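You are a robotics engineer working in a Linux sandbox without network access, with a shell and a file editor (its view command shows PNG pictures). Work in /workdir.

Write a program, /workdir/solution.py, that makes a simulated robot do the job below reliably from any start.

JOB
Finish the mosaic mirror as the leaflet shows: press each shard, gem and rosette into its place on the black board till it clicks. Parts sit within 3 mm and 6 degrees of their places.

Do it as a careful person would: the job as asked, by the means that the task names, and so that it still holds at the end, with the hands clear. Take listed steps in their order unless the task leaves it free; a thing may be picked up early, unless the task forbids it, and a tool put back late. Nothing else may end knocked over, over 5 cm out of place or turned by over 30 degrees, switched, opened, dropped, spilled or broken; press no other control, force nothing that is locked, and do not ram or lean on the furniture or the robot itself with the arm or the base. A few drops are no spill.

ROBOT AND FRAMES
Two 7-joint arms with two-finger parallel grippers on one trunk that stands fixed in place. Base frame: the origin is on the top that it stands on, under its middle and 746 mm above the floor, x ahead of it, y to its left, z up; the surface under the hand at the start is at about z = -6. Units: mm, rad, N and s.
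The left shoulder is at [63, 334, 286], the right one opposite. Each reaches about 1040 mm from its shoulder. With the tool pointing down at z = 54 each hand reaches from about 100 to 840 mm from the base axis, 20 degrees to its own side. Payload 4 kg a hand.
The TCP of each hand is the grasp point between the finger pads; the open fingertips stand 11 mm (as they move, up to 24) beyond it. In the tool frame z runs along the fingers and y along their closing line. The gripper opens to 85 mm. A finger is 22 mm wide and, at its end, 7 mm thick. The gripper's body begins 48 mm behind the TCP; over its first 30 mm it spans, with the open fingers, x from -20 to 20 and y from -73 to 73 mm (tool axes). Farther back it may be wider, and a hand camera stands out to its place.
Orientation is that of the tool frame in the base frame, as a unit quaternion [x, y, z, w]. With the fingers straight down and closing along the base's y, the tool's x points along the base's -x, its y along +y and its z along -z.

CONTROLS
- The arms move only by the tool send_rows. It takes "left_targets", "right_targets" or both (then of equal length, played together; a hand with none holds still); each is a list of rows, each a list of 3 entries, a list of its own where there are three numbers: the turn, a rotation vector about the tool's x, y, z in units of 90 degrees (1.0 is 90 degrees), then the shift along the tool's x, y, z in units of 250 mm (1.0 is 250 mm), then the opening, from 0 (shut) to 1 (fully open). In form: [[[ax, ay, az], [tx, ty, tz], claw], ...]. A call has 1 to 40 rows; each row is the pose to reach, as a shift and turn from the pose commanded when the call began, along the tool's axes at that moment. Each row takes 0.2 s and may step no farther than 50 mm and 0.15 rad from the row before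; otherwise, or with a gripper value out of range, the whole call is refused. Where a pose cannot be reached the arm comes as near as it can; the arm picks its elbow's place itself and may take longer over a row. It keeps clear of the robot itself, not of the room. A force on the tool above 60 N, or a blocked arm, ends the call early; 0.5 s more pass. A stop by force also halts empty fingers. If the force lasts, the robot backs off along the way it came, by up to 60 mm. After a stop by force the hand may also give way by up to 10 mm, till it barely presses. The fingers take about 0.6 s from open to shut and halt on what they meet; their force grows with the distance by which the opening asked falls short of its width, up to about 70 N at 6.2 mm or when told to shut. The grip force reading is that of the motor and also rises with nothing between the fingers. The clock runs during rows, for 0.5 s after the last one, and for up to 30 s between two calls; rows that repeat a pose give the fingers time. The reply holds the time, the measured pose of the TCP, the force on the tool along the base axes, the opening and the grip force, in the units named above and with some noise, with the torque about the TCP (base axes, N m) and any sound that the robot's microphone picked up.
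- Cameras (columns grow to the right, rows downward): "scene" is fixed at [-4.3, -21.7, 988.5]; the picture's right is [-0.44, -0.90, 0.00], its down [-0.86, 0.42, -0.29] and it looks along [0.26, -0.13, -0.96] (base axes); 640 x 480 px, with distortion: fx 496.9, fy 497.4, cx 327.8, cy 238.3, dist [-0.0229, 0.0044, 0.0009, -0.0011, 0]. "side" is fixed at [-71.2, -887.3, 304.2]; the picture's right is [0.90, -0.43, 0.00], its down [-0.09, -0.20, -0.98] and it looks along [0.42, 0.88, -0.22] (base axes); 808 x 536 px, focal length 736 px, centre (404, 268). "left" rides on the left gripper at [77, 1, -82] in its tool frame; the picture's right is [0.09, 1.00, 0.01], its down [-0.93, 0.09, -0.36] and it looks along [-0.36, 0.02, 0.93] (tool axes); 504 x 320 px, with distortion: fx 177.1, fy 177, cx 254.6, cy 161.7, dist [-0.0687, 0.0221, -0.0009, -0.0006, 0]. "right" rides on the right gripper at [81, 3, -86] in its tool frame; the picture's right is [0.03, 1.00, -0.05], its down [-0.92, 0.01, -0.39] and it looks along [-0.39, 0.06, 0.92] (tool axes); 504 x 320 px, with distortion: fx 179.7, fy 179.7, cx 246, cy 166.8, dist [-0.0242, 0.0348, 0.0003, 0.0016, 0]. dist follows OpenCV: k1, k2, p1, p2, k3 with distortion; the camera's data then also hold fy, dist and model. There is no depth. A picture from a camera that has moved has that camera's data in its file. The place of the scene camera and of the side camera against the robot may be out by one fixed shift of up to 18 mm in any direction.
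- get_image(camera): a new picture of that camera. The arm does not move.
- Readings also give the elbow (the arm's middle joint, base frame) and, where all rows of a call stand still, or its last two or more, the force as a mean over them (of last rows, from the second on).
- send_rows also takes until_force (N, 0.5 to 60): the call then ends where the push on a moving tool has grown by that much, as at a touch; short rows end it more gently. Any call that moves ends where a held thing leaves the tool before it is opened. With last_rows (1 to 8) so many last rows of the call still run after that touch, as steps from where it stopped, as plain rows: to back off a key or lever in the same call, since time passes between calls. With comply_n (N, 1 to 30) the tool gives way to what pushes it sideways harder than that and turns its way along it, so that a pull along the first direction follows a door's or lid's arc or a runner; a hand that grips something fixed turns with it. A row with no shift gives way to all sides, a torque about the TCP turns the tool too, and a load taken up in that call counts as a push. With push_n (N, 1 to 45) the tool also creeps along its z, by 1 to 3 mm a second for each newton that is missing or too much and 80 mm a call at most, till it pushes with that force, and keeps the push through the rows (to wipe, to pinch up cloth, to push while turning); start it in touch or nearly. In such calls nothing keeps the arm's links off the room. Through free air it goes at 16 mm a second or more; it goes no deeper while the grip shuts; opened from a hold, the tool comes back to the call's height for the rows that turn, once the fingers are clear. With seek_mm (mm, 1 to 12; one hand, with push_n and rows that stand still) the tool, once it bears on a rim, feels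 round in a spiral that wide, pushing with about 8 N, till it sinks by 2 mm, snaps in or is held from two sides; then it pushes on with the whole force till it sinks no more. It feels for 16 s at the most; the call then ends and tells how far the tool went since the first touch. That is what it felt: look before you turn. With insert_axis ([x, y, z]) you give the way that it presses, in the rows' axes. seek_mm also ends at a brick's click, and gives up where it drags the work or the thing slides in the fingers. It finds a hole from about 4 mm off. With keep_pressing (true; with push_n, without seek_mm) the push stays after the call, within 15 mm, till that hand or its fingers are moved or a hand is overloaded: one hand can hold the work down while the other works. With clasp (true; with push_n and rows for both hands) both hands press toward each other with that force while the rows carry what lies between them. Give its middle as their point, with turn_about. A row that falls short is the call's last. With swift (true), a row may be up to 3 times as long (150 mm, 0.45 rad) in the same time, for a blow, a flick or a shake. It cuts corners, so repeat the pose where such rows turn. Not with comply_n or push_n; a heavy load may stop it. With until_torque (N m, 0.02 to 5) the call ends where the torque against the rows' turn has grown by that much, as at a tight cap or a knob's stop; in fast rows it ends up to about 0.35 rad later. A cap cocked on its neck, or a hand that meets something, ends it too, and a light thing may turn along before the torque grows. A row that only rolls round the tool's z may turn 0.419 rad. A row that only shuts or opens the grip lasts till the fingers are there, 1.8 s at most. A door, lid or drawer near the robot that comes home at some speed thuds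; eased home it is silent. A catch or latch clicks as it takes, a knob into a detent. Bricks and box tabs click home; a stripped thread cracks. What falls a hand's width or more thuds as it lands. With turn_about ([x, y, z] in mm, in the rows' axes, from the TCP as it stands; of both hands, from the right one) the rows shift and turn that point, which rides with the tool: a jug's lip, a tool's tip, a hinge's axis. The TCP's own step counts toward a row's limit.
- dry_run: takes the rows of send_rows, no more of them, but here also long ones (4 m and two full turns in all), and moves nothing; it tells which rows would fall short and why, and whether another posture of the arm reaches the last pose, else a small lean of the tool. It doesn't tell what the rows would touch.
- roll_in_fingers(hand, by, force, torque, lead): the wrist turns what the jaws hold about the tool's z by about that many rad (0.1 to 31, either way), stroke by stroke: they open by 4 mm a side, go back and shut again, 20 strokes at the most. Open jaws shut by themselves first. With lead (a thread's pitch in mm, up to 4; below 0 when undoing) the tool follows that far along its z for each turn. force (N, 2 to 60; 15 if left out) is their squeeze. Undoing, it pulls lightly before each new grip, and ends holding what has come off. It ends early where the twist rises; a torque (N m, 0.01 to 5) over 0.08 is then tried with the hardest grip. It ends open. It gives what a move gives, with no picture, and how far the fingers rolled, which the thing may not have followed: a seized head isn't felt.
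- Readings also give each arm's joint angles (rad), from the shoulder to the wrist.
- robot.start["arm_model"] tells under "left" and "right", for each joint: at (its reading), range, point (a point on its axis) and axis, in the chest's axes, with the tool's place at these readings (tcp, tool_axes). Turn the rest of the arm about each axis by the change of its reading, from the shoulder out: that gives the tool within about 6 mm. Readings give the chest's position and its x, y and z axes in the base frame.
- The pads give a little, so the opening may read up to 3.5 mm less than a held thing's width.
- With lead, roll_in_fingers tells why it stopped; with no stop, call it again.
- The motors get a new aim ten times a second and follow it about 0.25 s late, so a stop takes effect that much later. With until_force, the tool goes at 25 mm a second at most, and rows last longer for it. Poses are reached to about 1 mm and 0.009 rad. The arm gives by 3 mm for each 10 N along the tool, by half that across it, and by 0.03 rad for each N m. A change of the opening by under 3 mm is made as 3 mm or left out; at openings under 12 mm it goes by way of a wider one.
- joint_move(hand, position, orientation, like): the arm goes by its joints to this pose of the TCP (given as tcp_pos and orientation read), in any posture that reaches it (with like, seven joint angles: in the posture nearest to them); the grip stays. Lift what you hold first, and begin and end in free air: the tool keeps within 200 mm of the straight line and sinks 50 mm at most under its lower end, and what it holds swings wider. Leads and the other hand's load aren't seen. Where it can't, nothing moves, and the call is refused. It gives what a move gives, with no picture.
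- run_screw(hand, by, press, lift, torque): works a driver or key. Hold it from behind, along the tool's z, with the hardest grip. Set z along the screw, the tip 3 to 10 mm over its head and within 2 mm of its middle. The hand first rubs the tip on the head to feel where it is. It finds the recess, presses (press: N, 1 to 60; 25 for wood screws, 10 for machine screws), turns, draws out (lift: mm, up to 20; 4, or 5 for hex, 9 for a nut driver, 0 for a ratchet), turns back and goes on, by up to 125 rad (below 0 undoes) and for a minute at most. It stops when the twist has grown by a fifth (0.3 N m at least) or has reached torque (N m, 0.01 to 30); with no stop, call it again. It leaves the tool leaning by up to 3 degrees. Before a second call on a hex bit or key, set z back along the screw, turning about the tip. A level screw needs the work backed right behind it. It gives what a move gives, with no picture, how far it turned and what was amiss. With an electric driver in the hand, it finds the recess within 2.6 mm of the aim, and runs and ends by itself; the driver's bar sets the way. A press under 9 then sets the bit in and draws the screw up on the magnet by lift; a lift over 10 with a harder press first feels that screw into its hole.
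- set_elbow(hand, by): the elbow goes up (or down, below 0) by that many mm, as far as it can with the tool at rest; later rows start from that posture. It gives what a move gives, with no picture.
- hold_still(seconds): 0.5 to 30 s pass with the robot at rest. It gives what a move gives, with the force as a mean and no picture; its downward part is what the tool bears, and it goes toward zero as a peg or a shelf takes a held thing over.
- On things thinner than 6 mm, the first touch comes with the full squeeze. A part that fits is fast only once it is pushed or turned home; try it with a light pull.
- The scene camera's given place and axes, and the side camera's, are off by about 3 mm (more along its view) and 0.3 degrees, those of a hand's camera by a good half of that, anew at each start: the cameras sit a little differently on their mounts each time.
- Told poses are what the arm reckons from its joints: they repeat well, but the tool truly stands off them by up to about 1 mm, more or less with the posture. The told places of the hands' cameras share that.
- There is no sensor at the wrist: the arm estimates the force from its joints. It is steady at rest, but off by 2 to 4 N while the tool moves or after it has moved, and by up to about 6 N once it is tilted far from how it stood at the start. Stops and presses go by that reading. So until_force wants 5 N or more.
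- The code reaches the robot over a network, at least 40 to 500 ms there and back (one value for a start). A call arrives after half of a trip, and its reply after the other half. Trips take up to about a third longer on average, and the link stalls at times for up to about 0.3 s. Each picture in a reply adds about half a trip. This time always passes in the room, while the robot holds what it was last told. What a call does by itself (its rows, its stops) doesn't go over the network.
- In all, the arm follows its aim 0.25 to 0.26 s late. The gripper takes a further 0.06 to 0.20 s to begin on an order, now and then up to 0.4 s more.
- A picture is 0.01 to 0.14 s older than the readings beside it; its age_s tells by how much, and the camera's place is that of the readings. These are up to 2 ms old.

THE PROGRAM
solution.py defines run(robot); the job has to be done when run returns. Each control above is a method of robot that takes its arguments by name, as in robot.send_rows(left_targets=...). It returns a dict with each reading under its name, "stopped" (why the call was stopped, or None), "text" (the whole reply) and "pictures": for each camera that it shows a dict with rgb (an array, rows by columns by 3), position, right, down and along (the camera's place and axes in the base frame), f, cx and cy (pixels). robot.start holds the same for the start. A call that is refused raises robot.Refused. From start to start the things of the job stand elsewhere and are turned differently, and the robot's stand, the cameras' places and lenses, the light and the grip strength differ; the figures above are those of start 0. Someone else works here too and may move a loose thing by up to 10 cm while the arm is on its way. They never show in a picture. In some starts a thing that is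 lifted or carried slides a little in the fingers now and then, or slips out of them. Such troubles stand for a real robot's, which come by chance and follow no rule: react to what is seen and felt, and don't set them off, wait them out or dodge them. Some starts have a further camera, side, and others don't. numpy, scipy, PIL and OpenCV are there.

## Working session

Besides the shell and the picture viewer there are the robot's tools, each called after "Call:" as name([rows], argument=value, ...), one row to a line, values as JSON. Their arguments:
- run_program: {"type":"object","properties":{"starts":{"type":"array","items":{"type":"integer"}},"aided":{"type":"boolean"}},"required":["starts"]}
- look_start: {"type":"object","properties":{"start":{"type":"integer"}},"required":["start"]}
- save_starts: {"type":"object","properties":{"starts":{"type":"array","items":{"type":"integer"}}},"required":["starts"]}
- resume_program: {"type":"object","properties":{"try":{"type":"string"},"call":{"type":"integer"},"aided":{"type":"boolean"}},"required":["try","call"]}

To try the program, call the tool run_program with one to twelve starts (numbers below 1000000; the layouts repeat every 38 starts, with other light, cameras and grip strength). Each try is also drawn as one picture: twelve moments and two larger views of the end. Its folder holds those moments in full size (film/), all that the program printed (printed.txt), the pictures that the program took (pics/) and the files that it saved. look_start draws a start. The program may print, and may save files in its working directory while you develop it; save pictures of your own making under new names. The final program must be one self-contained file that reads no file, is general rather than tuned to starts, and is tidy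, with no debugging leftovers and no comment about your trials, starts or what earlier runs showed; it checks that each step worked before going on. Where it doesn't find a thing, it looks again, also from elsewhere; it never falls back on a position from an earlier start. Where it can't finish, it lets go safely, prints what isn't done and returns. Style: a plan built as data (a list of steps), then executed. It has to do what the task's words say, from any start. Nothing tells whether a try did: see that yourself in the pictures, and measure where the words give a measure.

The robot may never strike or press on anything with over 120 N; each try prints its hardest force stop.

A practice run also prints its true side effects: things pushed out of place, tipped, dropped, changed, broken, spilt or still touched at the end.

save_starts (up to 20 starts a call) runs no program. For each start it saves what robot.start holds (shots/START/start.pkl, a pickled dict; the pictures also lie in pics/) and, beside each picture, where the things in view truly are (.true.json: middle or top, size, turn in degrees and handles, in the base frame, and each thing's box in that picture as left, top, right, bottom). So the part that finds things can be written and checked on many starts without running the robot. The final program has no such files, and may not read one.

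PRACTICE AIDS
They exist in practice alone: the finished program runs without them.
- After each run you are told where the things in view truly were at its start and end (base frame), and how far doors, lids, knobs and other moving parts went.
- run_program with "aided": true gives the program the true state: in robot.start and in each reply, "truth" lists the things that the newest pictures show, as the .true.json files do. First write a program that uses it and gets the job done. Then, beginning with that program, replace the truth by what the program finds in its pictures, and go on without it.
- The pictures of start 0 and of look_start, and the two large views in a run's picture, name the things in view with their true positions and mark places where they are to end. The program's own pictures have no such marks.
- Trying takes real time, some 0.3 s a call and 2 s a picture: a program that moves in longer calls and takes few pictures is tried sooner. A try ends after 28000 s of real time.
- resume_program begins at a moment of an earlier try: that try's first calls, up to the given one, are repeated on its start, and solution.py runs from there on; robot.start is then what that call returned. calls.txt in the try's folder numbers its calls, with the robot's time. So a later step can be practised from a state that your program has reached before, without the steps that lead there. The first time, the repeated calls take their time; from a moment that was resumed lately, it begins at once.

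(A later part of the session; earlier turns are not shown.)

```bash
cd /workdir && ls && cat build.sh && cat tail_dbg.py && wc -l src/* && cat src/a_kit.py src/b_view.py
```

```text
ba.py
benches.pkl
build.sh
cam.py
dbg.py
exp.py
exp2.py
fix.pkl
geo.py
geo2.py
geo3.py
leaf.py
lib.py
o1.txt
o2.txt
pics
rep.py
runs
segs.pkl
shots
solution.py
src
start0
t1.py
t10.py
t11.py
t12.py
t2.py
t3.py
t4.py
t5.py
t6.py
t7.py
t8.py
t9.py
tail_dbg.py
tr.py
v
v3.pkl
cd /workdir; cat src/[a-z]_*.py > lib.py
if [ "$1" = final ]; then grep -v '# DBG' lib.py > solution.py; else cat lib.py tail_dbg.py > solution.py; fi


np.set_printoptions(precision=1, suppress=True, linewidth=200)
_run = run


def run(robot):
    import builtins, pickle, time, traceback
    calls, out, real = [], open("log.txt", "w"), builtins.print

    def log(*a):
        real(f"[{len(calls)}]", *a, file=out, flush=True)
        if len(a) < 3 and isinstance(a[0], str) and " " in a[0]:
            real(f"[{len(calls)}]", " ".join(map(str, a))[:150])
    globals()["print"] = log

    class Spy:
        start, Refused = robot.start, robot.Refused

        def __getattr__(self, name):
            def call(**k):
                try:
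                    r = getattr(robot, name)(**k)
                except robot.Refused as e:
                    calls.append((name, k, str(e))); log("REFUSED", name, str(e)[:200]); raise
                calls.append((name, k, {a: b for a, b in r.items() if a != "truth"}))
                if r.get("heard") and name != "dry_run":
                    side = "left" if "left_targets" in k else "right"
                    log("heard", r["heard"], r.get(side + "_contact_force"))
                if name == "dry_run" and "every row" not in r["text"]:
                    log("dry", "-", r["text"][:170].replace("\n", " "))
                return r
            return call
    t = time.process_time()
    try:
        _run(Spy())
    finally:
        log("cpu", round(time.process_time() - t), "s")
        pickle.dump((robot.start, calls), open("calls.pkl", "wb"))
  262 src/a_kit.py
  166 src/b_view.py
  161 src/c_parts.py
  140 src/d_board.py
  208 src/e_room.py
  276 src/f_arm.py
  181 src/g_plan.py
  331 src/h_job.py
 1725 total
"""Finishes the mosaic mirror: finds the board and the parts, then presses each part home in the leaflet's order.

Lengths are in mm and angles in rad. A pose is a 4 x 4 matrix. A solid is a convex body, given by its planes:
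rows [nx, ny, nz, d] with n . x + d <= 0 inside.
"""
import heapq
import itertools
from contextlib import suppress
from dataclasses import dataclass, field, replace

import cv2
import numpy as np
from scipy.optimize import linear_sum_assignment, linprog
from scipy.spatial.transform import Rotation

# ---------------------------------------------------------------- the kit, at its nominal size

# The board's frame lies on its face, in the middle of the mirror, with y toward the hanger.
SHARDS = {
    "yellow": [(-21.8, 55.9), (21.6, 55.9), (43.3, 86.7), (38.1, 91.9), (-38.1, 91.9), (-46.6, 83.3)],
    "blue": [(24.7, 54.4), (54.1, 24.9), (78.7, 51.2), (45.7, 84.2)],
    "red": [(55.9, 21.9), (55.9, -21.7), (84.6, -45.3), (91.9, -38.1), (91.9, 38.1), (81.1, 48.9)],
    "green": [(54.3, -24.8), (24.0, -55.1), (19.9, -91.9), (38.1, -91.9), (82.2, -47.7)],
    "purple": [(20.5, -55.9), (-21.1, -55.9), (-28.4, -91.9), (16.5, -91.9)],
    "orange": [(-24.3, -54.8), (-55.0, -24.1), (-91.9, -23.8), (-91.9, -38.1), (-38.1, -91.9), (-31.8, -91.9)],
    "teal": [(-55.9, -20.7), (-55.9, 20.5), (-91.9, 15.7), (-91.9, -20.4)],
    "pink": [(-55.1, 24.0), (-24.8, 54.2), (-49.0, 80.9), (-91.9, 38.1), (-91.9, 19.1)],
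}
GEM = [(-11.6, -17), (11.6, -17), (25.2, -8.7), (25.2, 8.7), (11.6, 17), (-11.6, 17), (-25.2, 8.7), (-25.2, -8.7)]
ROSETTE_PROFILE = [(12.2, 0.0), (12.7, 1.0), (12.7, 10.0), (11.0, 12.8), (6.5, 14.5)]
PETALS, PIN_RADIUS, PIN_LENGTH = 12, 4.0, 8.4
PART_HEIGHT, BEVEL, CHAMFER = 16.0, 2.7, 1.2
BOARD_SIZE = (306.0, 208.0, 14.0)
TRAY_SIZE = (292.0, 233.3, 12.4)
MIRROR_APOTHEM, MIRROR_HEIGHT = 55.2, 4.9
RING_APOTHEM, RIM_HEIGHT, RIM_GAP = 93.6, 3.5, 1.7
GEM_X, HOLE_X, HOLE_Y, HOLE_RADIUS = 126.0, 126.0, 77.0, 4.4
HUES = {"red": 0, "orange": 26, "yellow": 56, "green": 112, "teal": 180, "blue": 232, "purple": 270,
        "pink": 340, "rosette": 44}


# ---------------------------------------------------------------- geometry

def pose_of(rotation, position):
    pose = np.eye(4)
    pose[:3, :3], pose[:3, 3] = rotation, position
    return pose


def shift(x=0.0, y=0.0, z=0.0):
    return pose_of(np.eye(3), (x, y, z))


def turn(x=0.0, y=0.0, z=0.0):
    """The pose that turns by this rotation vector."""
    return pose_of(cv2.Rodrigues(np.array([x, y, z], float))[0], 0.0)


def twist(motion):
    """The pose for a shift and a rotation vector."""
    return shift(*motion[:3]) @ turn(*motion[3:])


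def untwist(pose):
    return np.concatenate([pose[:3, 3], Rotation.from_matrix(pose[:3, :3]).as_rotvec()])


def inverse(pose):
    return pose_of(pose[:3, :3].T, -pose[:3, :3].T @ pose[:3, 3])


def moved(pose, points):
    return np.asarray(points, float) @ pose[:3, :3].T + pose[:3, 3]


def yaw_of(pose):
    return np.arctan2(pose[1, 0], pose[0, 0])


def tilt_of(pose):
    return np.arccos(np.clip(pose[2, 2], -1, 1))


def wrapped(angle):
    return (angle + np.pi) % (2 * np.pi) - np.pi


def length(vectors):
    return np.sqrt(np.sum(np.square(vectors), axis=-1))


def unit(vectors):
    return vectors / np.maximum(length(vectors), 1e-9)[..., None]


def heading(angles):
    return np.stack([np.cos(angles), np.sin(angles)], -1)


def at_height(points, z):
    points = np.asarray(points, float)
    return np.concatenate([points, np.full(points.shape[:-1] + (1,), z)], -1)


def polygon(apothem, corners):
    return heading((np.arange(corners) + 0.5) * 2 * np.pi / corners) * apothem / np.cos(np.pi / corners)


def rectangle(size_x, size_y):
    return np.array([(-1, -1), (1, -1), (1, 1), (-1, 1)]) * (size_x / 2, size_y / 2)


def side_normals(outline):
    """The outward normals of a counter-clockwise outline."""
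    return unit(np.roll(outline, -1, 0) - outline)[:, ::-1] * (1, -1)


def grown(outline, by):
    after = side_normals(outline)
    before = np.roll(after, 1, 0)
    return outline + by * (before + after) / (1 + np.sum(before * after, 1))[:, None]


def sides(outline):
    return list(zip(outline, np.roll(outline, -1, 0)))


def along_lines(lines, spacing, margin=0.0):
    """Points spread along line segments, and the segments' directions there."""
    points, directions = [], []
    for a, b in lines:
        span = length(b - a)
        count = max(1, int(round((span - 2 * margin) / spacing)))
        steps = margin + (np.arange(count) + 0.5) / count * (span - 2 * margin)
        points.append(a + steps[:, None] * (b - a) / span)
        directions.append(np.tile((b - a) / span, (count, 1)))
    return np.concatenate(points), np.concatenate(directions)


def prism(outline, low, high):
    normals = side_normals(outline)
    walls = np.column_stack([normals, np.zeros(len(normals)), -np.sum(normals * outline, 1)])
    return np.vstack([walls, (0, 0, -1, low), (0, 0, 1, -high)])


def box(low, high):
    return np.vstack([np.column_stack([-np.eye(3), low]), np.column_stack([np.eye(3), np.negative(high)])])


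def placed(solid, pose):
    return solid @ inverse(pose)


def gap_to(solid, points):
    """About how far points are from a solid; negative inside."""
    return np.max(points @ solid[:, :3].T + solid[:, 3], axis=-1)


def gap_to_any(solids, points, most=25.0):
    """How far each point is from the nearest of the solids, up to some distance."""
    flat = points.reshape(-1, 3).T
    gaps = np.full(flat.shape[1], most)
    low, high = flat.min(1), flat.max(1)
    for solid in solids:
        if np.max(np.minimum(solid[:, :3] * low, solid[:, :3] * high).sum(1) + solid[:, 3]) < most:
            near = np.flatnonzero(solid[-1, :3] @ flat + solid[-1, 3] < most)
            gaps[near] = np.minimum(gaps[near], np.max(solid[:, :3] @ flat[:, near] + solid[:, 3:], axis=0))
    return gaps.reshape(points.shape[:-1])


def hidden_by(solids, eye, points, margin):
    """Which points have one of the solids, grown by the margin, between them and the eye."""
    hidden = np.zeros(points.shape[:-1], bool)
    for solid in solids:
        start = solid[:, :3] @ eye + solid[:, 3] - margin
        rate = (points - eye) @ solid[:, :3].T
        rate[rate == 0] = 1e-9
        crossing = -start / rate
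        hidden |= np.where(rate < 0, crossing, 0).max(-1) < np.where(rate > 0, crossing, 1).min(-1)
    return hidden


class Shape:
    """A kind of part. Its frame lies on its underside; the fingers close along y."""

    def __init__(self, kind, scale):
        self.kind, self.scale = kind, scale
        if kind == "rosette":
            rings = [(polygon(radius, 32), z) for radius, z in ROSETTE_PROFILE]
            seats = [shift(x, y) for y in (HOLE_Y, -HOLE_Y) for x in (-HOLE_X, HOLE_X)]
            folds = PETALS
        else:
            if kind == "gem":
                outline, folds = np.array(GEM), 2
                seats = [shift(x) @ turn(z=np.pi / 2) for x in (-GEM_X, GEM_X)]
            else:
                cell, folds = np.array(SHARDS[kind]), 1
                inner = cell[1] - cell[0]
                angle = round(np.arctan2(inner[1], inner[0]) / (np.pi / 4)) * np.pi / 4
                seats = [shift(*cell[:2].mean(0)) @ turn(z=angle) @ shift(y=18.0)]
                outline = moved(inverse(seats[0]), at_height(cell, 0))[:, :2]
            rings = [(grown(outline, -CHAMFER), 0.0), (outline, CHAMFER), (outline, PART_HEIGHT - BEVEL),
                     (grown(outline, -BEVEL), PART_HEIGHT)]
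        self.seats = [pose_of(seat[:3, :3], seat[:3, 3] * scale) for seat in seats]
        self.symmetries = [turn(z=2 * np.pi * k / folds) for k in range(folds)]
        self.rings = np.array([at_height(ring, z) for ring, z in rings]) * scale
        self.vertices = self.rings.reshape(-1, 3)
        self.outline = self.rings[1, :, :2]
        self.width = np.ptp(self.outline[:, 1])
        self.wall, self.height = self.rings[2, 0, 2], self.rings[-1, 0, 2]
        moments = cv2.moments(self.outline.astype(np.float32))
        self.middle = np.array([moments["m10"] / moments["m00"], moments["m01"] / moments["m00"], self.height / 2])
        self.radius = length(self.outline).max()
        self.solid = prism(self.outline, 0, self.height)
        self.pin = PIN_LENGTH * scale if kind == "rosette" else 0.0
        more = (at_height(polygon(PIN_RADIUS * scale, 8), -self.pin) if self.pin
                else along_lines(sides(self.rings[0]) + sides(self.rings[-1]), 3.0)[0])
        self.skin = np.vstack([self.vertices, more])

    def alike(self, pose, other, distance, angle):
        """Whether two poses of this part are the same, within a distance and an angle."""
        off = inverse(pose) @ other
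        likeness = max(np.trace((off @ symmetry)[:3, :3]) for symmetry in self.symmetries)
        return length(off[:3, 3]) < distance and likeness > 1 + 2 * np.cos(angle)

    def creases(self, eye):
        """The edges between two faces that both look at the eye, which is given in the part's frame."""
        if self.pin:
            return []
        foot, shoulder, top = self.rings[1:]
        outward = at_height(side_normals(self.outline), 0)
        wall = np.sum(outward * unit(eye - shoulder), 1) > 0.2
        bevel = np.sum(unit(outward + (0, 0, 1)) * unit(eye - shoulder), 1) > 0.5
        upward = unit(eye - self.middle)[2]
        lines = []
        for i in range(len(foot)):
            j = (i + 1) % len(foot)
            options = [(wall[i] and wall[j], foot[j], shoulder[j]), (wall[i] and bevel[i], shoulder[i], shoulder[j]),
                       (bevel[i] and upward > 0.2, top[i], top[j]), (wall[i] and upward < -0.2, foot[i], foot[j])]
            lines += [(a, b) for seen, a, b in options if seen]
        return lines


# ---------------------------------------------------------------- the hand's shape

FULL_OPENING = 85.0


def tip_depth(opening):
    """How far the fingertips stand beyond the TCP: they swing on links."""
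    return np.sqrt(57.15 ** 2 - (opening / 2 - 5.1) ** 2) - 32.6


def gripper_boxes(opening):
    """The fingers, their links and the palm, as (low, high) corners in the tool's frame."""
    half, tip = opening / 2, tip_depth(opening)
    one_side = [((-11, half, tip - 38), (11, half + 7.5, tip)),
                ((-8, half + 7, tip - 40), (8, half + 14, tip - 12)),
                ((-14, half, tip - 52), (14, half + 28, tip - 38))]
    other_side = [((x0, -y1, z0), (x1, -y0, z1)) for (x0, y0, z0), (x1, y1, z1) in one_side]
    links = [((-20, -span, low), (20, span, high)) for span, low, high in ((half + 33, -78, tip - 50), (67, -110, tip - 68))]
    return one_side + other_side + links + [((-38, -43, -150), (38, 43, -70))]


# ---------------------------------------------------------------- pictures

@dataclass(eq=False)
class Camera:
    """What is learnt about a camera: the twist from its told pose to its true one, and how it shows grey."""
    leeway: tuple
    mount: np.ndarray = field(default_factory=lambda: np.zeros(6))
    grey: np.ndarray = field(default_factory=lambda: np.ones(3))


class View:
    """A picture with its camera's data. The blockers are solids that may stand in front of what is looked for."""

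    def __init__(self, picture, camera, blockers=()):
        self.rgb = np.asarray(picture["rgb"], np.float32)
        u, _, v = np.linalg.svd(np.array([picture["right"], picture["down"], picture["along"]], float).T)
        self.told = pose_of(u @ v, picture["position"])
        self.camera, self.blockers = camera, list(blockers)
        self.focal = np.array([picture["f"], picture.get("fy", picture["f"])], float)
        self.centre = np.array([picture["cx"], picture["cy"]], float) - 0.5
        self.dist = np.array(picture.get("dist", np.zeros(5)), float)
        self.size = np.array(self.rgb.shape[1::-1])
        self.widest = 1.2 * length(self.size / 2 / self.focal)

    @property
    def pose(self):
        return self.told @ twist(self.camera.mount)

    @property
    def eye(self):
        return self.pose[:3, 3]

    def project(self, points):
        local = moved(inverse(self.pose), points)
        flat = local[..., :2] / np.maximum(local[..., 2:], 1.0)
        x, y = flat[..., 0], flat[..., 1]
        r2 = np.minimum(x * x + y * y, self.widest ** 2)
        k1, k2, p1, p2, k3 = self.dist
        gain = 1 + r2 * (k1 + r2 * (k2 + r2 * k3)) + np.clip(2 * (p1 * y + p2 * x), -0.1, 0.1)
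        return np.stack([x * gain + p2 * r2, y * gain + p1 * r2], -1) * self.focal + self.centre

    def on_level(self, pixels, z):
        """Where the pixels' rays meet the height z."""
        flat = (np.asarray(pixels, float).reshape(-1, 1, 2) - self.centre) / self.focal
        rays = at_height(cv2.undistortPoints(flat, np.eye(3), self.dist)[:, 0], 1) @ self.pose[:3, :3].T
        return self.eye + rays * (z - self.eye[2]) / np.minimum(rays[:, 2:], -1e-3)

    def gradients(self, points):
        """How the points' pixels move with them: [point, world axis, picture axis]."""
        return (self.project(points[:, None] + 0.1 * np.eye(3)) - self.project(points)[:, None]) / 0.1

    def pixels_per_mm(self, point):
        return self.focal[0] / max(moved(inverse(self.pose), point)[2], 0.5 * length(point - self.eye))

    def sees(self, points, solids=(), margin=1.0, border=3):
        pixels = self.project(points)
        inside = np.all((pixels > border) & (pixels < self.size - 1 - border), -1)
        inside[inside] = ~hidden_by(self.blockers + list(solids), self.eye, points[inside], margin)
        return inside

    def colours(self, pixels):
        """The colours at a two-dimensional array of pixels."""
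        return cv2.remap(self.rgb, pixels.astype(np.float32), None, cv2.INTER_LINEAR, borderMode=cv2.BORDER_REPLICATE)

    def profiles(self, points, directions, offsets):
        """The colours across lines, and the gradients that turn a shift in mm into pixels across them."""
        gradients = self.gradients(points)
        tangents = unit(np.einsum("nw,nwp->np", directions, gradients))
        normals = tangents[:, ::-1] * (1, -1)
        pixels = self.project(points)[:, None] + offsets[:, None] * normals[:, None]
        colours = np.mean([self.colours(pixels + k * tangents[:, None]) for k in (-1, 0, 1)], 0)
        return colours, np.einsum("np,nwp->nw", normals, gradients)


@dataclass
class Marks:
    """Sightings of points of a model: each says that gradient . (the point in the world) = value, in pixels."""
    points: np.ndarray = field(default_factory=lambda: np.zeros((0, 3)))
    gradients: np.ndarray = field(default_factory=lambda: np.zeros((0, 3)))
    values: np.ndarray = field(default_factory=lambda: np.zeros(0))
    weights: np.ndarray = field(default_factory=lambda: np.zeros(0))

    @staticmethod
    def joined(many):
        many = [Marks(), *many]
        return Marks(*[np.concatenate([getattr(marks, name) for marks in many]) for name in vars(many[0])])

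    def misses(self, pose):
        return np.sum(self.gradients * moved(pose, self.points), 1) - self.values

    def slopes(self, pose, frame):
        """How the misses grow as the model moves by a twist in this frame."""
        gradients = self.gradients @ frame[:3, :3]
        return np.hstack([gradients, np.cross(moved(inverse(frame) @ pose, self.points), gradients)])


def chroma(rgb):
    """Colours without their brightness, as points of a plane in which the angle is the hue."""
    share = (rgb + 4) / np.sum(rgb + 4, -1, keepdims=True)
    return share @ np.array([[1, 0], [-0.5, 0.866], [-0.5, -0.866]], np.float32)


def contrast(step, mean):
    """How strong a change of colour is against the colour around it. Shadows count for less than hues."""
    mean = mean + 8
    bright = np.sum(step * unit(mean), -1)
    hue = np.maximum(np.sum(step * step, -1) - bright ** 2, 0)
    return np.sqrt(0.1 * bright ** 2 + hue) / length(mean)


def peak_offsets(strength, offsets, reach):
    """For each row, the place and the height of the best peak near the middle."""
    inner = strength[:, 1:-1]
    is_peak = (inner >= strength[:, :-2]) & (inner > strength[:, 2:])
    rating = is_peak * inner * np.exp(-0.5 * (offsets[1:-1] / reach) ** 2)
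    rows, best = np.arange(len(inner)), rating.argmax(1)
    before, peak, after = (strength[rows, best + k] for k in range(3))
    fine = np.clip(0.5 * (after - before) / np.maximum(2 * peak - before - after, 1e-6), -1, 1)
    return offsets[best + 1] + fine * (offsets[1] - offsets[0]), peak * is_peak[rows, best]


class Plan2D:
    """A level grid over the table, onto which pictures are laid. Rows run along x, columns along y."""

    def __init__(self, low, high, cell, frame=np.eye(4)):
        self.cell, self.frame = cell, frame
        self.points = np.stack(np.meshgrid(*[np.arange(a, b, cell) for a, b in zip(low, high)], indexing="ij"), -1)

    def picture(self, view, z):
        """The view's colours at this height, and where it has any."""
        points = moved(self.frame, at_height(self.points, z))
        seen = view.sees(points[::3, ::3], margin=4.0, border=6).repeat(3, 0).repeat(3, 1)
        return view.colours(view.project(points)), seen[:len(points), :points.shape[1]]

    def sums(self, values, offsets):
        """For each cell, the mean of the values at these offsets from it."""
        steps = np.round(offsets / self.cell).astype(int)
        pad = np.abs(steps).max()
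        padded, (rows, columns) = np.pad(values, pad), values.shape
        total = np.zeros_like(values)
        for i, j in steps + pad:
            total += padded[i:i + rows, j:j + columns]
        return total / len(steps)

    def best_place(self, views, lines, measure, heights, yaws, low, high):
        """The score and the pose, between low and high, at which the views show these lines best.

        The lines run along the axes. The measure rates a laid picture for lines across one axis.
        """
        points, directions = along_lines(np.array(lines, float), 8.0)
        across = [points[np.abs(directions[:, axis]) < 0.5] for axis in (0, 1)]
        allowed = np.all((self.points >= low) & (self.points <= high), -1)
        options = []
        for z in heights:
            pictures = [self.picture(view, z) for view in views]
            count = sum(seen for _, seen in pictures) + np.float32(0.3)
            maps = [sum(measure(colours, seen, axis) * seen for colours, seen in pictures if seen.any()) / count
                    for axis in (0, 1)]
            for yaw in yaws:
                total = allowed * sum(self.sums(values, some @ turn(z=-yaw)[:2, :2]) * len(some) / len(points)
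                                      for values, some in zip(maps, across) if len(some))
                options.append((total.max(), *self.points.reshape(-1, 2)[total.argmax()], z, yaw))
        score, x, y, z, yaw = max(options)
        return score, self.frame @ shift(x, y, z) @ turn(z=yaw)
```

```bash
cd /workdir && cat src/c_parts.py src/d_board.py
```

```text
# ---------------------------------------------------------------- the parts in pictures

SPOKES = heading(np.arange(32) * np.pi / 16)


@dataclass(eq=False)
class Sighting:
    shape: Shape
    pose: np.ndarray
    score: float = 0.0

    @property
    def middle(self):
        return moved(self.pose, self.shape.middle)

    @property
    def solid(self):
        return placed(self.shape.solid, self.pose)


def outline_in(view, shape, pose):
    return cv2.convexHull(view.project(moved(pose, shape.vertices)).astype(np.float32))[:, 0]


def ring_colour(view, hull, *sizes):
    """The usual colour along larger or smaller copies of an outline."""
    pixels = along_lines(sides(hull), 3.0)[0]
    rings = pixels.mean(0) + np.array(sizes)[:, None, None] * (pixels - pixels.mean(0))
    return np.median(view.colours(rings), (0, 1))


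def edge_marks(view, shape, pose, reach, solids=(), creases=True):
    """Where the view shows the edges of a part that is about at this pose."""
    centre = moved(pose, shape.middle)
    if moved(inverse(view.pose), centre)[2] < 30:
        return Marks()
    zoom = view.pixels_per_mm(centre)
    corners = view.project(moved(pose, shape.vertices)).astype(np.float32)
    spacing = max(2.0, 2.0 / zoom)
    points, directions = along_lines(sides(shape.vertices[cv2.convexHull(corners, returnPoints=False)[:, 0]]), spacing)
    outer = np.ones(len(points), bool)
    lines = shape.creases(moved(inverse(pose), view.eye)) if creases and zoom > 0.8 else []
    if lines:
        more = along_lines(lines, spacing, 1.5)
        points, directions = np.vstack([points, more[0]]), np.vstack([directions, more[1]])
        outer = np.arange(len(points)) < len(outer)
    seen = view.sees(moved(pose, points), solids)
    if not seen.any():
        return Marks()
    points, directions, outer = points[seen], directions[seen] @ pose[:3, :3].T, outer[seen]
    world = moved(pose, points)
    offsets = np.arange(-2 * reach - 2.5, 2 * reach + 2.6, 0.5)
    colours, gradients = view.profiles(world, directions, offsets)
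    step, mean = colours[:, :-2] - colours[:, 2:], cv2.blur(colours, (15, 1))[:, 1:-1]
    own = ring_colour(view, cv2.convexHull(corners)[:, 0], 0.25, 0.6)
    if shape.kind == "gem":
        inward = step.sum(-1) > 0
    else:
        tint = chroma(colours)
        inward = np.sum((tint[:, :-2] - tint[:, 2:]) * (chroma(own) - tint[:, -2:-1]), -1) > 0
    strength = contrast(step, mean) * np.where(inward | ~outer[:, None], 1.0, 0.4)
    found, strength = peak_offsets(strength, offsets[1:-1], reach)
    broadside = length(np.cross(directions, unit(world - view.eye)))
    weights = np.clip((strength - 0.012) / 0.04, 0, 1) * np.where(outer, 1.0, 0.5) * broadside
    return Marks(points, gradients, np.sum(gradients * world, 1) + found, weights)


def fit_part(views, shape, pose, leeway, reaches=(3, 1.5, 1), solids=(), axes=np.eye(4)):
    """Fits a part's pose to its edges. The leeway says how freely it may shift along the axes and turn about them."""
    frame = pose_of(axes[:3, :3], moved(pose, shape.middle))
    stiffness, motion, local = 1 / np.square(leeway), np.zeros(6), inverse(frame) @ pose
    for reach in reaches:
        marks = Marks.joined(edge_marks(view, shape, pose, reach, solids, reach < 2) for view in views)
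        for _ in range(3):
            misses, slopes = marks.misses(pose), marks.slopes(pose, frame @ shift(*motion[:3]))
            weights = marks.weights / (1 + (misses / (0.5 * reach)) ** 2)
            normal = slopes.T @ (slopes * weights[:, None]) + np.diag(stiffness)
            motion -= np.linalg.solve(normal, slopes.T @ (misses * weights) + stiffness * motion)
            pose = frame @ twist(motion) @ local
    return Sighting(shape, pose, outline_score(views, shape, pose, solids))


def outline_score(views, shape, pose, solids=()):
    """From 0 to about 1: how much of the part's outline the views show at this pose."""
    shown, count = 0.0, 0
    for view in views:
        marks = edge_marks(view, shape, pose, 1.2, solids, False)
        misses = marks.misses(pose)
        weighted = marks.gradients * (marks.weights / (1 + misses ** 2))[:, None]
        misses -= marks.gradients @ np.linalg.solve(weighted.T @ marks.gradients + 2 * np.eye(3), weighted.T @ misses)
        shown, count = shown + np.sum(marks.weights * np.exp(-0.5 * (misses / 0.7) ** 2)), count + len(misses)
    return shown / max(0.85 * count, 15)


def petal_angle(views, rosette):
    """The angle from a rosette's x axis to its nearest petal."""
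    marks = Marks.joined(edge_marks(view, rosette.shape, rosette.pose, 1.2) for view in views)
    outward = np.sum(marks.gradients @ rosette.pose[:3, :2] * unit(marks.points[:, :2]), 1)
    bulges = -marks.weights * outward * np.clip(marks.misses(rosette.pose), -1.2, 1.2)
    return np.angle(np.sum(bulges * np.exp(1j * PETALS * np.arctan2(marks.points[:, 1], marks.points[:, 0])))) / PETALS


def colour_miss(kind, view, hull):
    """How unlike this kind of part the colour inside an outline is: about 1 where it can hardly be."""
    colour = ring_colour(view, hull, 0.25, 0.6)
    tint = chroma(colour / view.camera.grey)
    strength = length(tint)
    if kind == "gem":
        lighter = (colour.min() + 5) / (ring_colour(view, hull, 1.4).min() + 5)
        return (strength / 0.11) ** 2 + (max(1.45 - lighter, 0) / 0.3) ** 2
    hue = wrapped(np.arctan2(tint[1], tint[0]) - np.radians(HUES[kind]))
    pale, deep = (0.08, 0.2) if kind == "pink" else (0.15, 1.0)
    return (hue / 0.85) ** 2 + (max(pale - strength, 0) / (0.75 * pale)) ** 2 + (max(strength - deep, 0) / 0.15) ** 2


def blobs(view, z, solids):
    """The outlines of patches that stand out by their colour, and could be parts at about this height."""
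    rgb = cv2.GaussianBlur(view.rgb, (0, 0), 0.7) / view.camera.grey.astype(np.float32)
    tint, light = chroma(rgb), rgb.mean(-1) / np.median(rgb)
    channels = [(np.log(rgb.min(-1) + 10), 0.1), (np.log(rgb.max(-1) + 10), 0.12)]
    for direction in heading(np.radians([0, 35, 70, 130, 190, 240, 300])).astype(np.float32):
        channels += [(tint @ direction, 0.04), (tint @ direction * light, 0.07)]
    found = {}
    for channel, step in channels:
        for level in np.arange(np.percentile(channel[::4, ::4], 15), channel.max(), step):
            for contour in cv2.findContours((channel > level).astype(np.uint8), cv2.RETR_LIST, cv2.CHAIN_APPROX_SIMPLE)[0]:
                area = -cv2.contourArea(contour, oriented=True)
                if area > 35 and area > 0.8 * cv2.contourArea(hull := cv2.convexHull(contour)):
                    found[tuple(np.array(cv2.boundingRect(hull)) // 2)] = hull[:, 0].astype(float), area
    rated = []
    for hull, area in found.values():
        place = view.on_level((hull.min(0) + hull.max(0)) / 2, z)[0]
        if (250 < area / view.pixels_per_mm(place) ** 2 < 6500 and -50 < place[0] < 760 and abs(place[1]) < 760
                and view.sees(place[None], solids, margin=-6)[0]):
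            pixels, directions = along_lines(sides(hull), 2.0)
            inside, outside = view.colours(pixels + np.array([-1.0, 2.0])[:, None, None] * directions[:, ::-1] * (1, -1))
            rated.append((np.percentile(contrast(inside - outside, (inside + outside) / 2), [15, 40]).mean(), hull, place))
    kept = []
    for rating, hull, place in sorted(rated, key=lambda entry: -entry[0]):
        extent = (hull @ SPOKES.T).max(0)
        if rating > 0.04 and all(np.abs(extent - other).max() > 2 + 4 * view.pixels_per_mm(place) for _, other in kept):
            kept.append((hull, extent))
    return [hull for hull, _ in kept]


def matches(view, hull, shape, rest):
    """The poses, turned about the vertical from a rest pose, whose outlines are like the hull, with their misses."""
    extent = (hull @ SPOKES.T).max(0) + 0.5
    middle = moved(rest, shape.middle)
    place = view.on_level(extent @ SPOKES / 16, middle[2])[0]
    upright = tilt_of(rest) < 0.01
    yaws = np.arange(0, 2 * np.pi / (len(shape.symmetries) if upright else 1) - 0.01, np.pi / 30)
    poses = np.array([shift(*place) @ turn(z=yaw) @ shift(*-middle) @ rest for yaw in yaws])
    corners = view.project(shape.vertices @ poses[:, :3, :3].transpose(0, 2, 1) + poses[:, None, :3, 3])
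    misses = extent - (corners @ SPOKES.T).max(1)
    slides = misses @ SPOKES / 16
    misses = np.sqrt(np.mean((misses - slides @ SPOKES.T) ** 2, 1)) / (view.pixels_per_mm(place) + 0.3)
    best = np.flatnonzero((misses <= np.roll(misses, 1)) & (misses <= np.roll(misses, -1)) & (misses < 2.4))
    return [(misses[k], shift(*view.on_level(view.project(place) + slides[k], place[2])[0] - place) @ poses[k]) for k in best]


# ---------------------------------------------------------------- the board

RIM_OUTLINES = [polygon(RING_APOTHEM, 8)] + [grown(np.array(GEM), RIM_GAP)[::-1, ::-1] + (x, 0) for x in (-GEM_X, GEM_X)]


class Board:
    """The board's pose and size, and the parts that sit in it, as (shape, seat) pairs."""
    HOLES = at_height(rectangle(2 * HOLE_X, 2 * HOLE_Y), 0)
    RIMS = along_lines([line for outline in RIM_OUTLINES for line in sides(outline)], 5.0, 3.0)
    DIVIDERS = along_lines([sides(grown(np.array(cell), RIM_GAP))[1] for cell in SHARDS.values()], 5.0, 7.0)

    def __init__(self, pose, scale, seated=()):
        self.pose, self.scale, self.seated = pose, scale, list(seated)

    @property
    def sized(self):
        return self.pose @ np.diag([self.scale] * 3 + [1])

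    @property
    def table(self):
        return self.pose[2, 3] - BOARD_SIZE[2] * self.scale

    @property
    def row(self):
        """The frame on the table under the board whose y runs along the row of trays."""
        return shift(*self.pose[:2, 3], self.table) @ turn(z=wrapped(4 * yaw_of(self.pose)) / 4)

    def mosaic(self):
        return [placed(shape.solid, self.pose @ seat) for shape, seat in self.seated]

    def solids(self):
        layers = [(rectangle(*BOARD_SIZE[:2]), 0), (polygon(MIRROR_APOTHEM, 8), MIRROR_HEIGHT)]
        layers += [(grown(outline, 1), RIM_HEIGHT) for outline in RIM_OUTLINES]
        layers.append((rectangle(36, 30) + (0, BOARD_SIZE[1] / 2 + 9), 0))
        return [placed(prism(outline * self.scale, -50, z * self.scale), self.pose) for outline, z in layers] + self.mosaic()

    @classmethod
    def search(cls, view):
        """The board that best explains the thin bright lines on a dark ground in this view."""
        grid, z = Plan2D((60, -520), (640, 520), 2.0), 12.0
        colours, seen = grid.picture(view, z)
        light = np.log(colours[..., :2].mean(-1) + 10)
        ground = cv2.morphologyEx(light, cv2.MORPH_OPEN, np.ones((5, 5), np.uint8))
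        dark = np.clip((np.median(ground[seen]) - ground) / 0.3, 0, 1)
        lines = cv2.GaussianBlur((np.minimum(light - ground, 0.4) * dark * seen).astype(np.float32), (0, 0), 1.2)
        lines -= cv2.GaussianBlur(lines, (0, 0), 4)
        points = np.vstack([cls.RIMS[0], cls.DIVIDERS[0]])[::2]
        options = []
        for scale, yaw in itertools.product(np.arange(0.86, 1.08, 0.03), np.radians(np.arange(0, 360, 4))):
            sums = grid.sums(lines, scale * points @ turn(z=yaw)[:2, :2].T)
            options.append((sums.max(), *grid.points.reshape(-1, 2)[sums.argmax()], yaw, scale))
        _, x, y, yaw, scale = max(options)
        return cls(shift(x, y, z - 2) @ turn(z=yaw), scale)

    def rim_marks(self, view, rims, reach, solids=()):
        points, directions = at_height(rims[0], RIM_HEIGHT * 0.6), at_height(rims[1], 0)
        seen = view.sees(moved(self.sized, points), solids, margin=3.0, border=6)
        if not seen.any():
            return Marks()
        points, world = points[seen], moved(self.sized, points[seen])
        offsets = np.arange(-2 * reach - 7, 2 * reach + 7.1, 0.5)
        colours, gradients = view.profiles(world, directions[seen] @ self.pose[:3, :3].T, offsets)
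        warm = 0.3 * colours[..., 0] + 0.7 * colours[..., 1]
        gold = (warm - colours[..., 2]) / (warm + colours[..., 2] + 12)
        gold = np.tanh(cv2.morphologyEx(gold, cv2.MORPH_TOPHAT, np.ones((1, 21), np.uint8)) / 0.25)
        found, strength = peak_offsets(cv2.GaussianBlur(gold, (17, 1), 2.6), offsets, reach)
        weights = np.clip((strength - 0.12) / 0.2, 0, 1)
        return Marks(points, gradients, np.sum(gradients * world, 1) + found, weights)

    def hole_marks(self, view, reach, solids=()):
        spokes = at_height(heading(np.arange(12) * np.pi / 6), 0)
        points = (self.HOLES[:, None] + HOLE_RADIUS * spokes).reshape(-1, 3)
        directions = np.tile(np.cross(spokes, (0, 0, 1)), (4, 1)) @ self.pose[:3, :3].T
        seen = view.sees(moved(self.sized, points), solids, margin=2.0).reshape(4, -1).all(1).repeat(12)
        if not seen.any():
            return Marks()
        points, world = points[seen], moved(self.sized, points[seen])
        offsets = np.arange(-2 * reach - 2, 2 * reach + 2.1, 0.5)
        colours, gradients = view.profiles(world, directions[seen], offsets)
        light = colours.mean(-1)
        rise = (light[:, 2:] - light[:, :-2]) / (np.median(light[:, -4:], 1)[:, None] + 5)
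        found, strength = peak_offsets(rise, offsets[1:-1], reach)
        return Marks(points, gradients, np.sum(gradients * world, 1) + found, 3 * np.clip((strength - 0.08) / 0.1, 0, 1))

    def marks(self, view, reach, solids=()):
        """Sightings of the gold rims, the holes and the seated parts."""
        mosaic = self.mosaic()
        found = [self.rim_marks(view, rims, reach, [*solids, *mosaic]) for rims in (self.RIMS, self.DIVIDERS)]
        found.append(self.hole_marks(view, reach, [*solids, *mosaic]))
        for k, (shape, seat) in enumerate(self.seated):
            edges = edge_marks(view, shape, self.pose @ seat, reach, [*solids, *mosaic[:k], *mosaic[k + 1:]], False)
            found.append(replace(edges, points=moved(seat, edges.points) / self.scale, weights=0.15 * edges.weights))
        return Marks.joined(found)

    def agreement(self, views, solids=()):
        """The share of the marks that the views show where this board has them."""
        marks = Marks.joined(self.marks(view, 2.5, solids) for view in views)
        return np.sum((marks.weights > 0.1) & (np.abs(marks.misses(self.sized)) < 1.8)) / max(len(marks.values), 30)

    def fitted(self, views, reaches, solids=(), leeway=(30, 30, 10, 0.2, 0.05), cameras=()):
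        """The board after a fit to the views, within a leeway in x, y, z, yaw and size.

        The mounts of the given cameras are corrected in the same fit.
        """
        board, total = self, np.zeros(5)
        stiffness = 1 / np.concatenate([leeway, *[camera.leeway for camera in cameras]]) ** 2
        for reach in reaches:
            sightings = [(view, view.pose, board.marks(view, reach, solids)) for view in views]
            for _ in range(4):
                normal = np.diag(stiffness)
                pull = -stiffness * np.concatenate([total, *[camera.mount for camera in cameras]])
                for view, then, marks in sightings:
                    back = then @ inverse(view.pose)
                    seen = back @ board.sized
                    misses, slopes = marks.misses(seen), np.zeros((len(marks.values), len(pull)))
                    slopes[:, :4] = marks.slopes(seen, back @ board.pose)[:, [0, 1, 2, 5]]
                    slopes[:, 4] = np.sum(marks.gradients * (marks.points @ board.pose[:3, :3].T), 1)
                    for k, camera in enumerate(cameras):
                        if camera is view.camera:
                            slopes[:, 5 + 6 * k:11 + 6 * k] = -marks.slopes(seen, then)
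                    weights = marks.weights / (1 + (misses / (0.4 * reach)) ** 2)
                    normal += slopes.T @ (slopes * weights[:, None])
                    pull -= slopes.T @ (misses * weights)
                step = np.linalg.solve(normal, pull)
                total += step[:5]
                board = Board(board.pose @ shift(*step[:3]) @ turn(z=step[3]), board.scale + step[4], self.seated)
                for k, camera in enumerate(cameras):
                    camera.mount += step[5 + 6 * k:11 + 6 * k]
        return board

    def right_way_round(self, views):
        """This board or its half turn, whichever the views agree with."""
        options = [self, Board(self.pose @ turn(z=np.pi), self.scale, self.seated)]
        return max(options, key=lambda board: board.agreement(views))

    def slid(self, views, solids=(), reaches=(5, 3, 2, 1.5)):
        """The board after a fit in which it only slides on the table."""
        return self.fitted(views, reaches, solids, (5, 5, 1e-3, 0.02, 1e-6))
```

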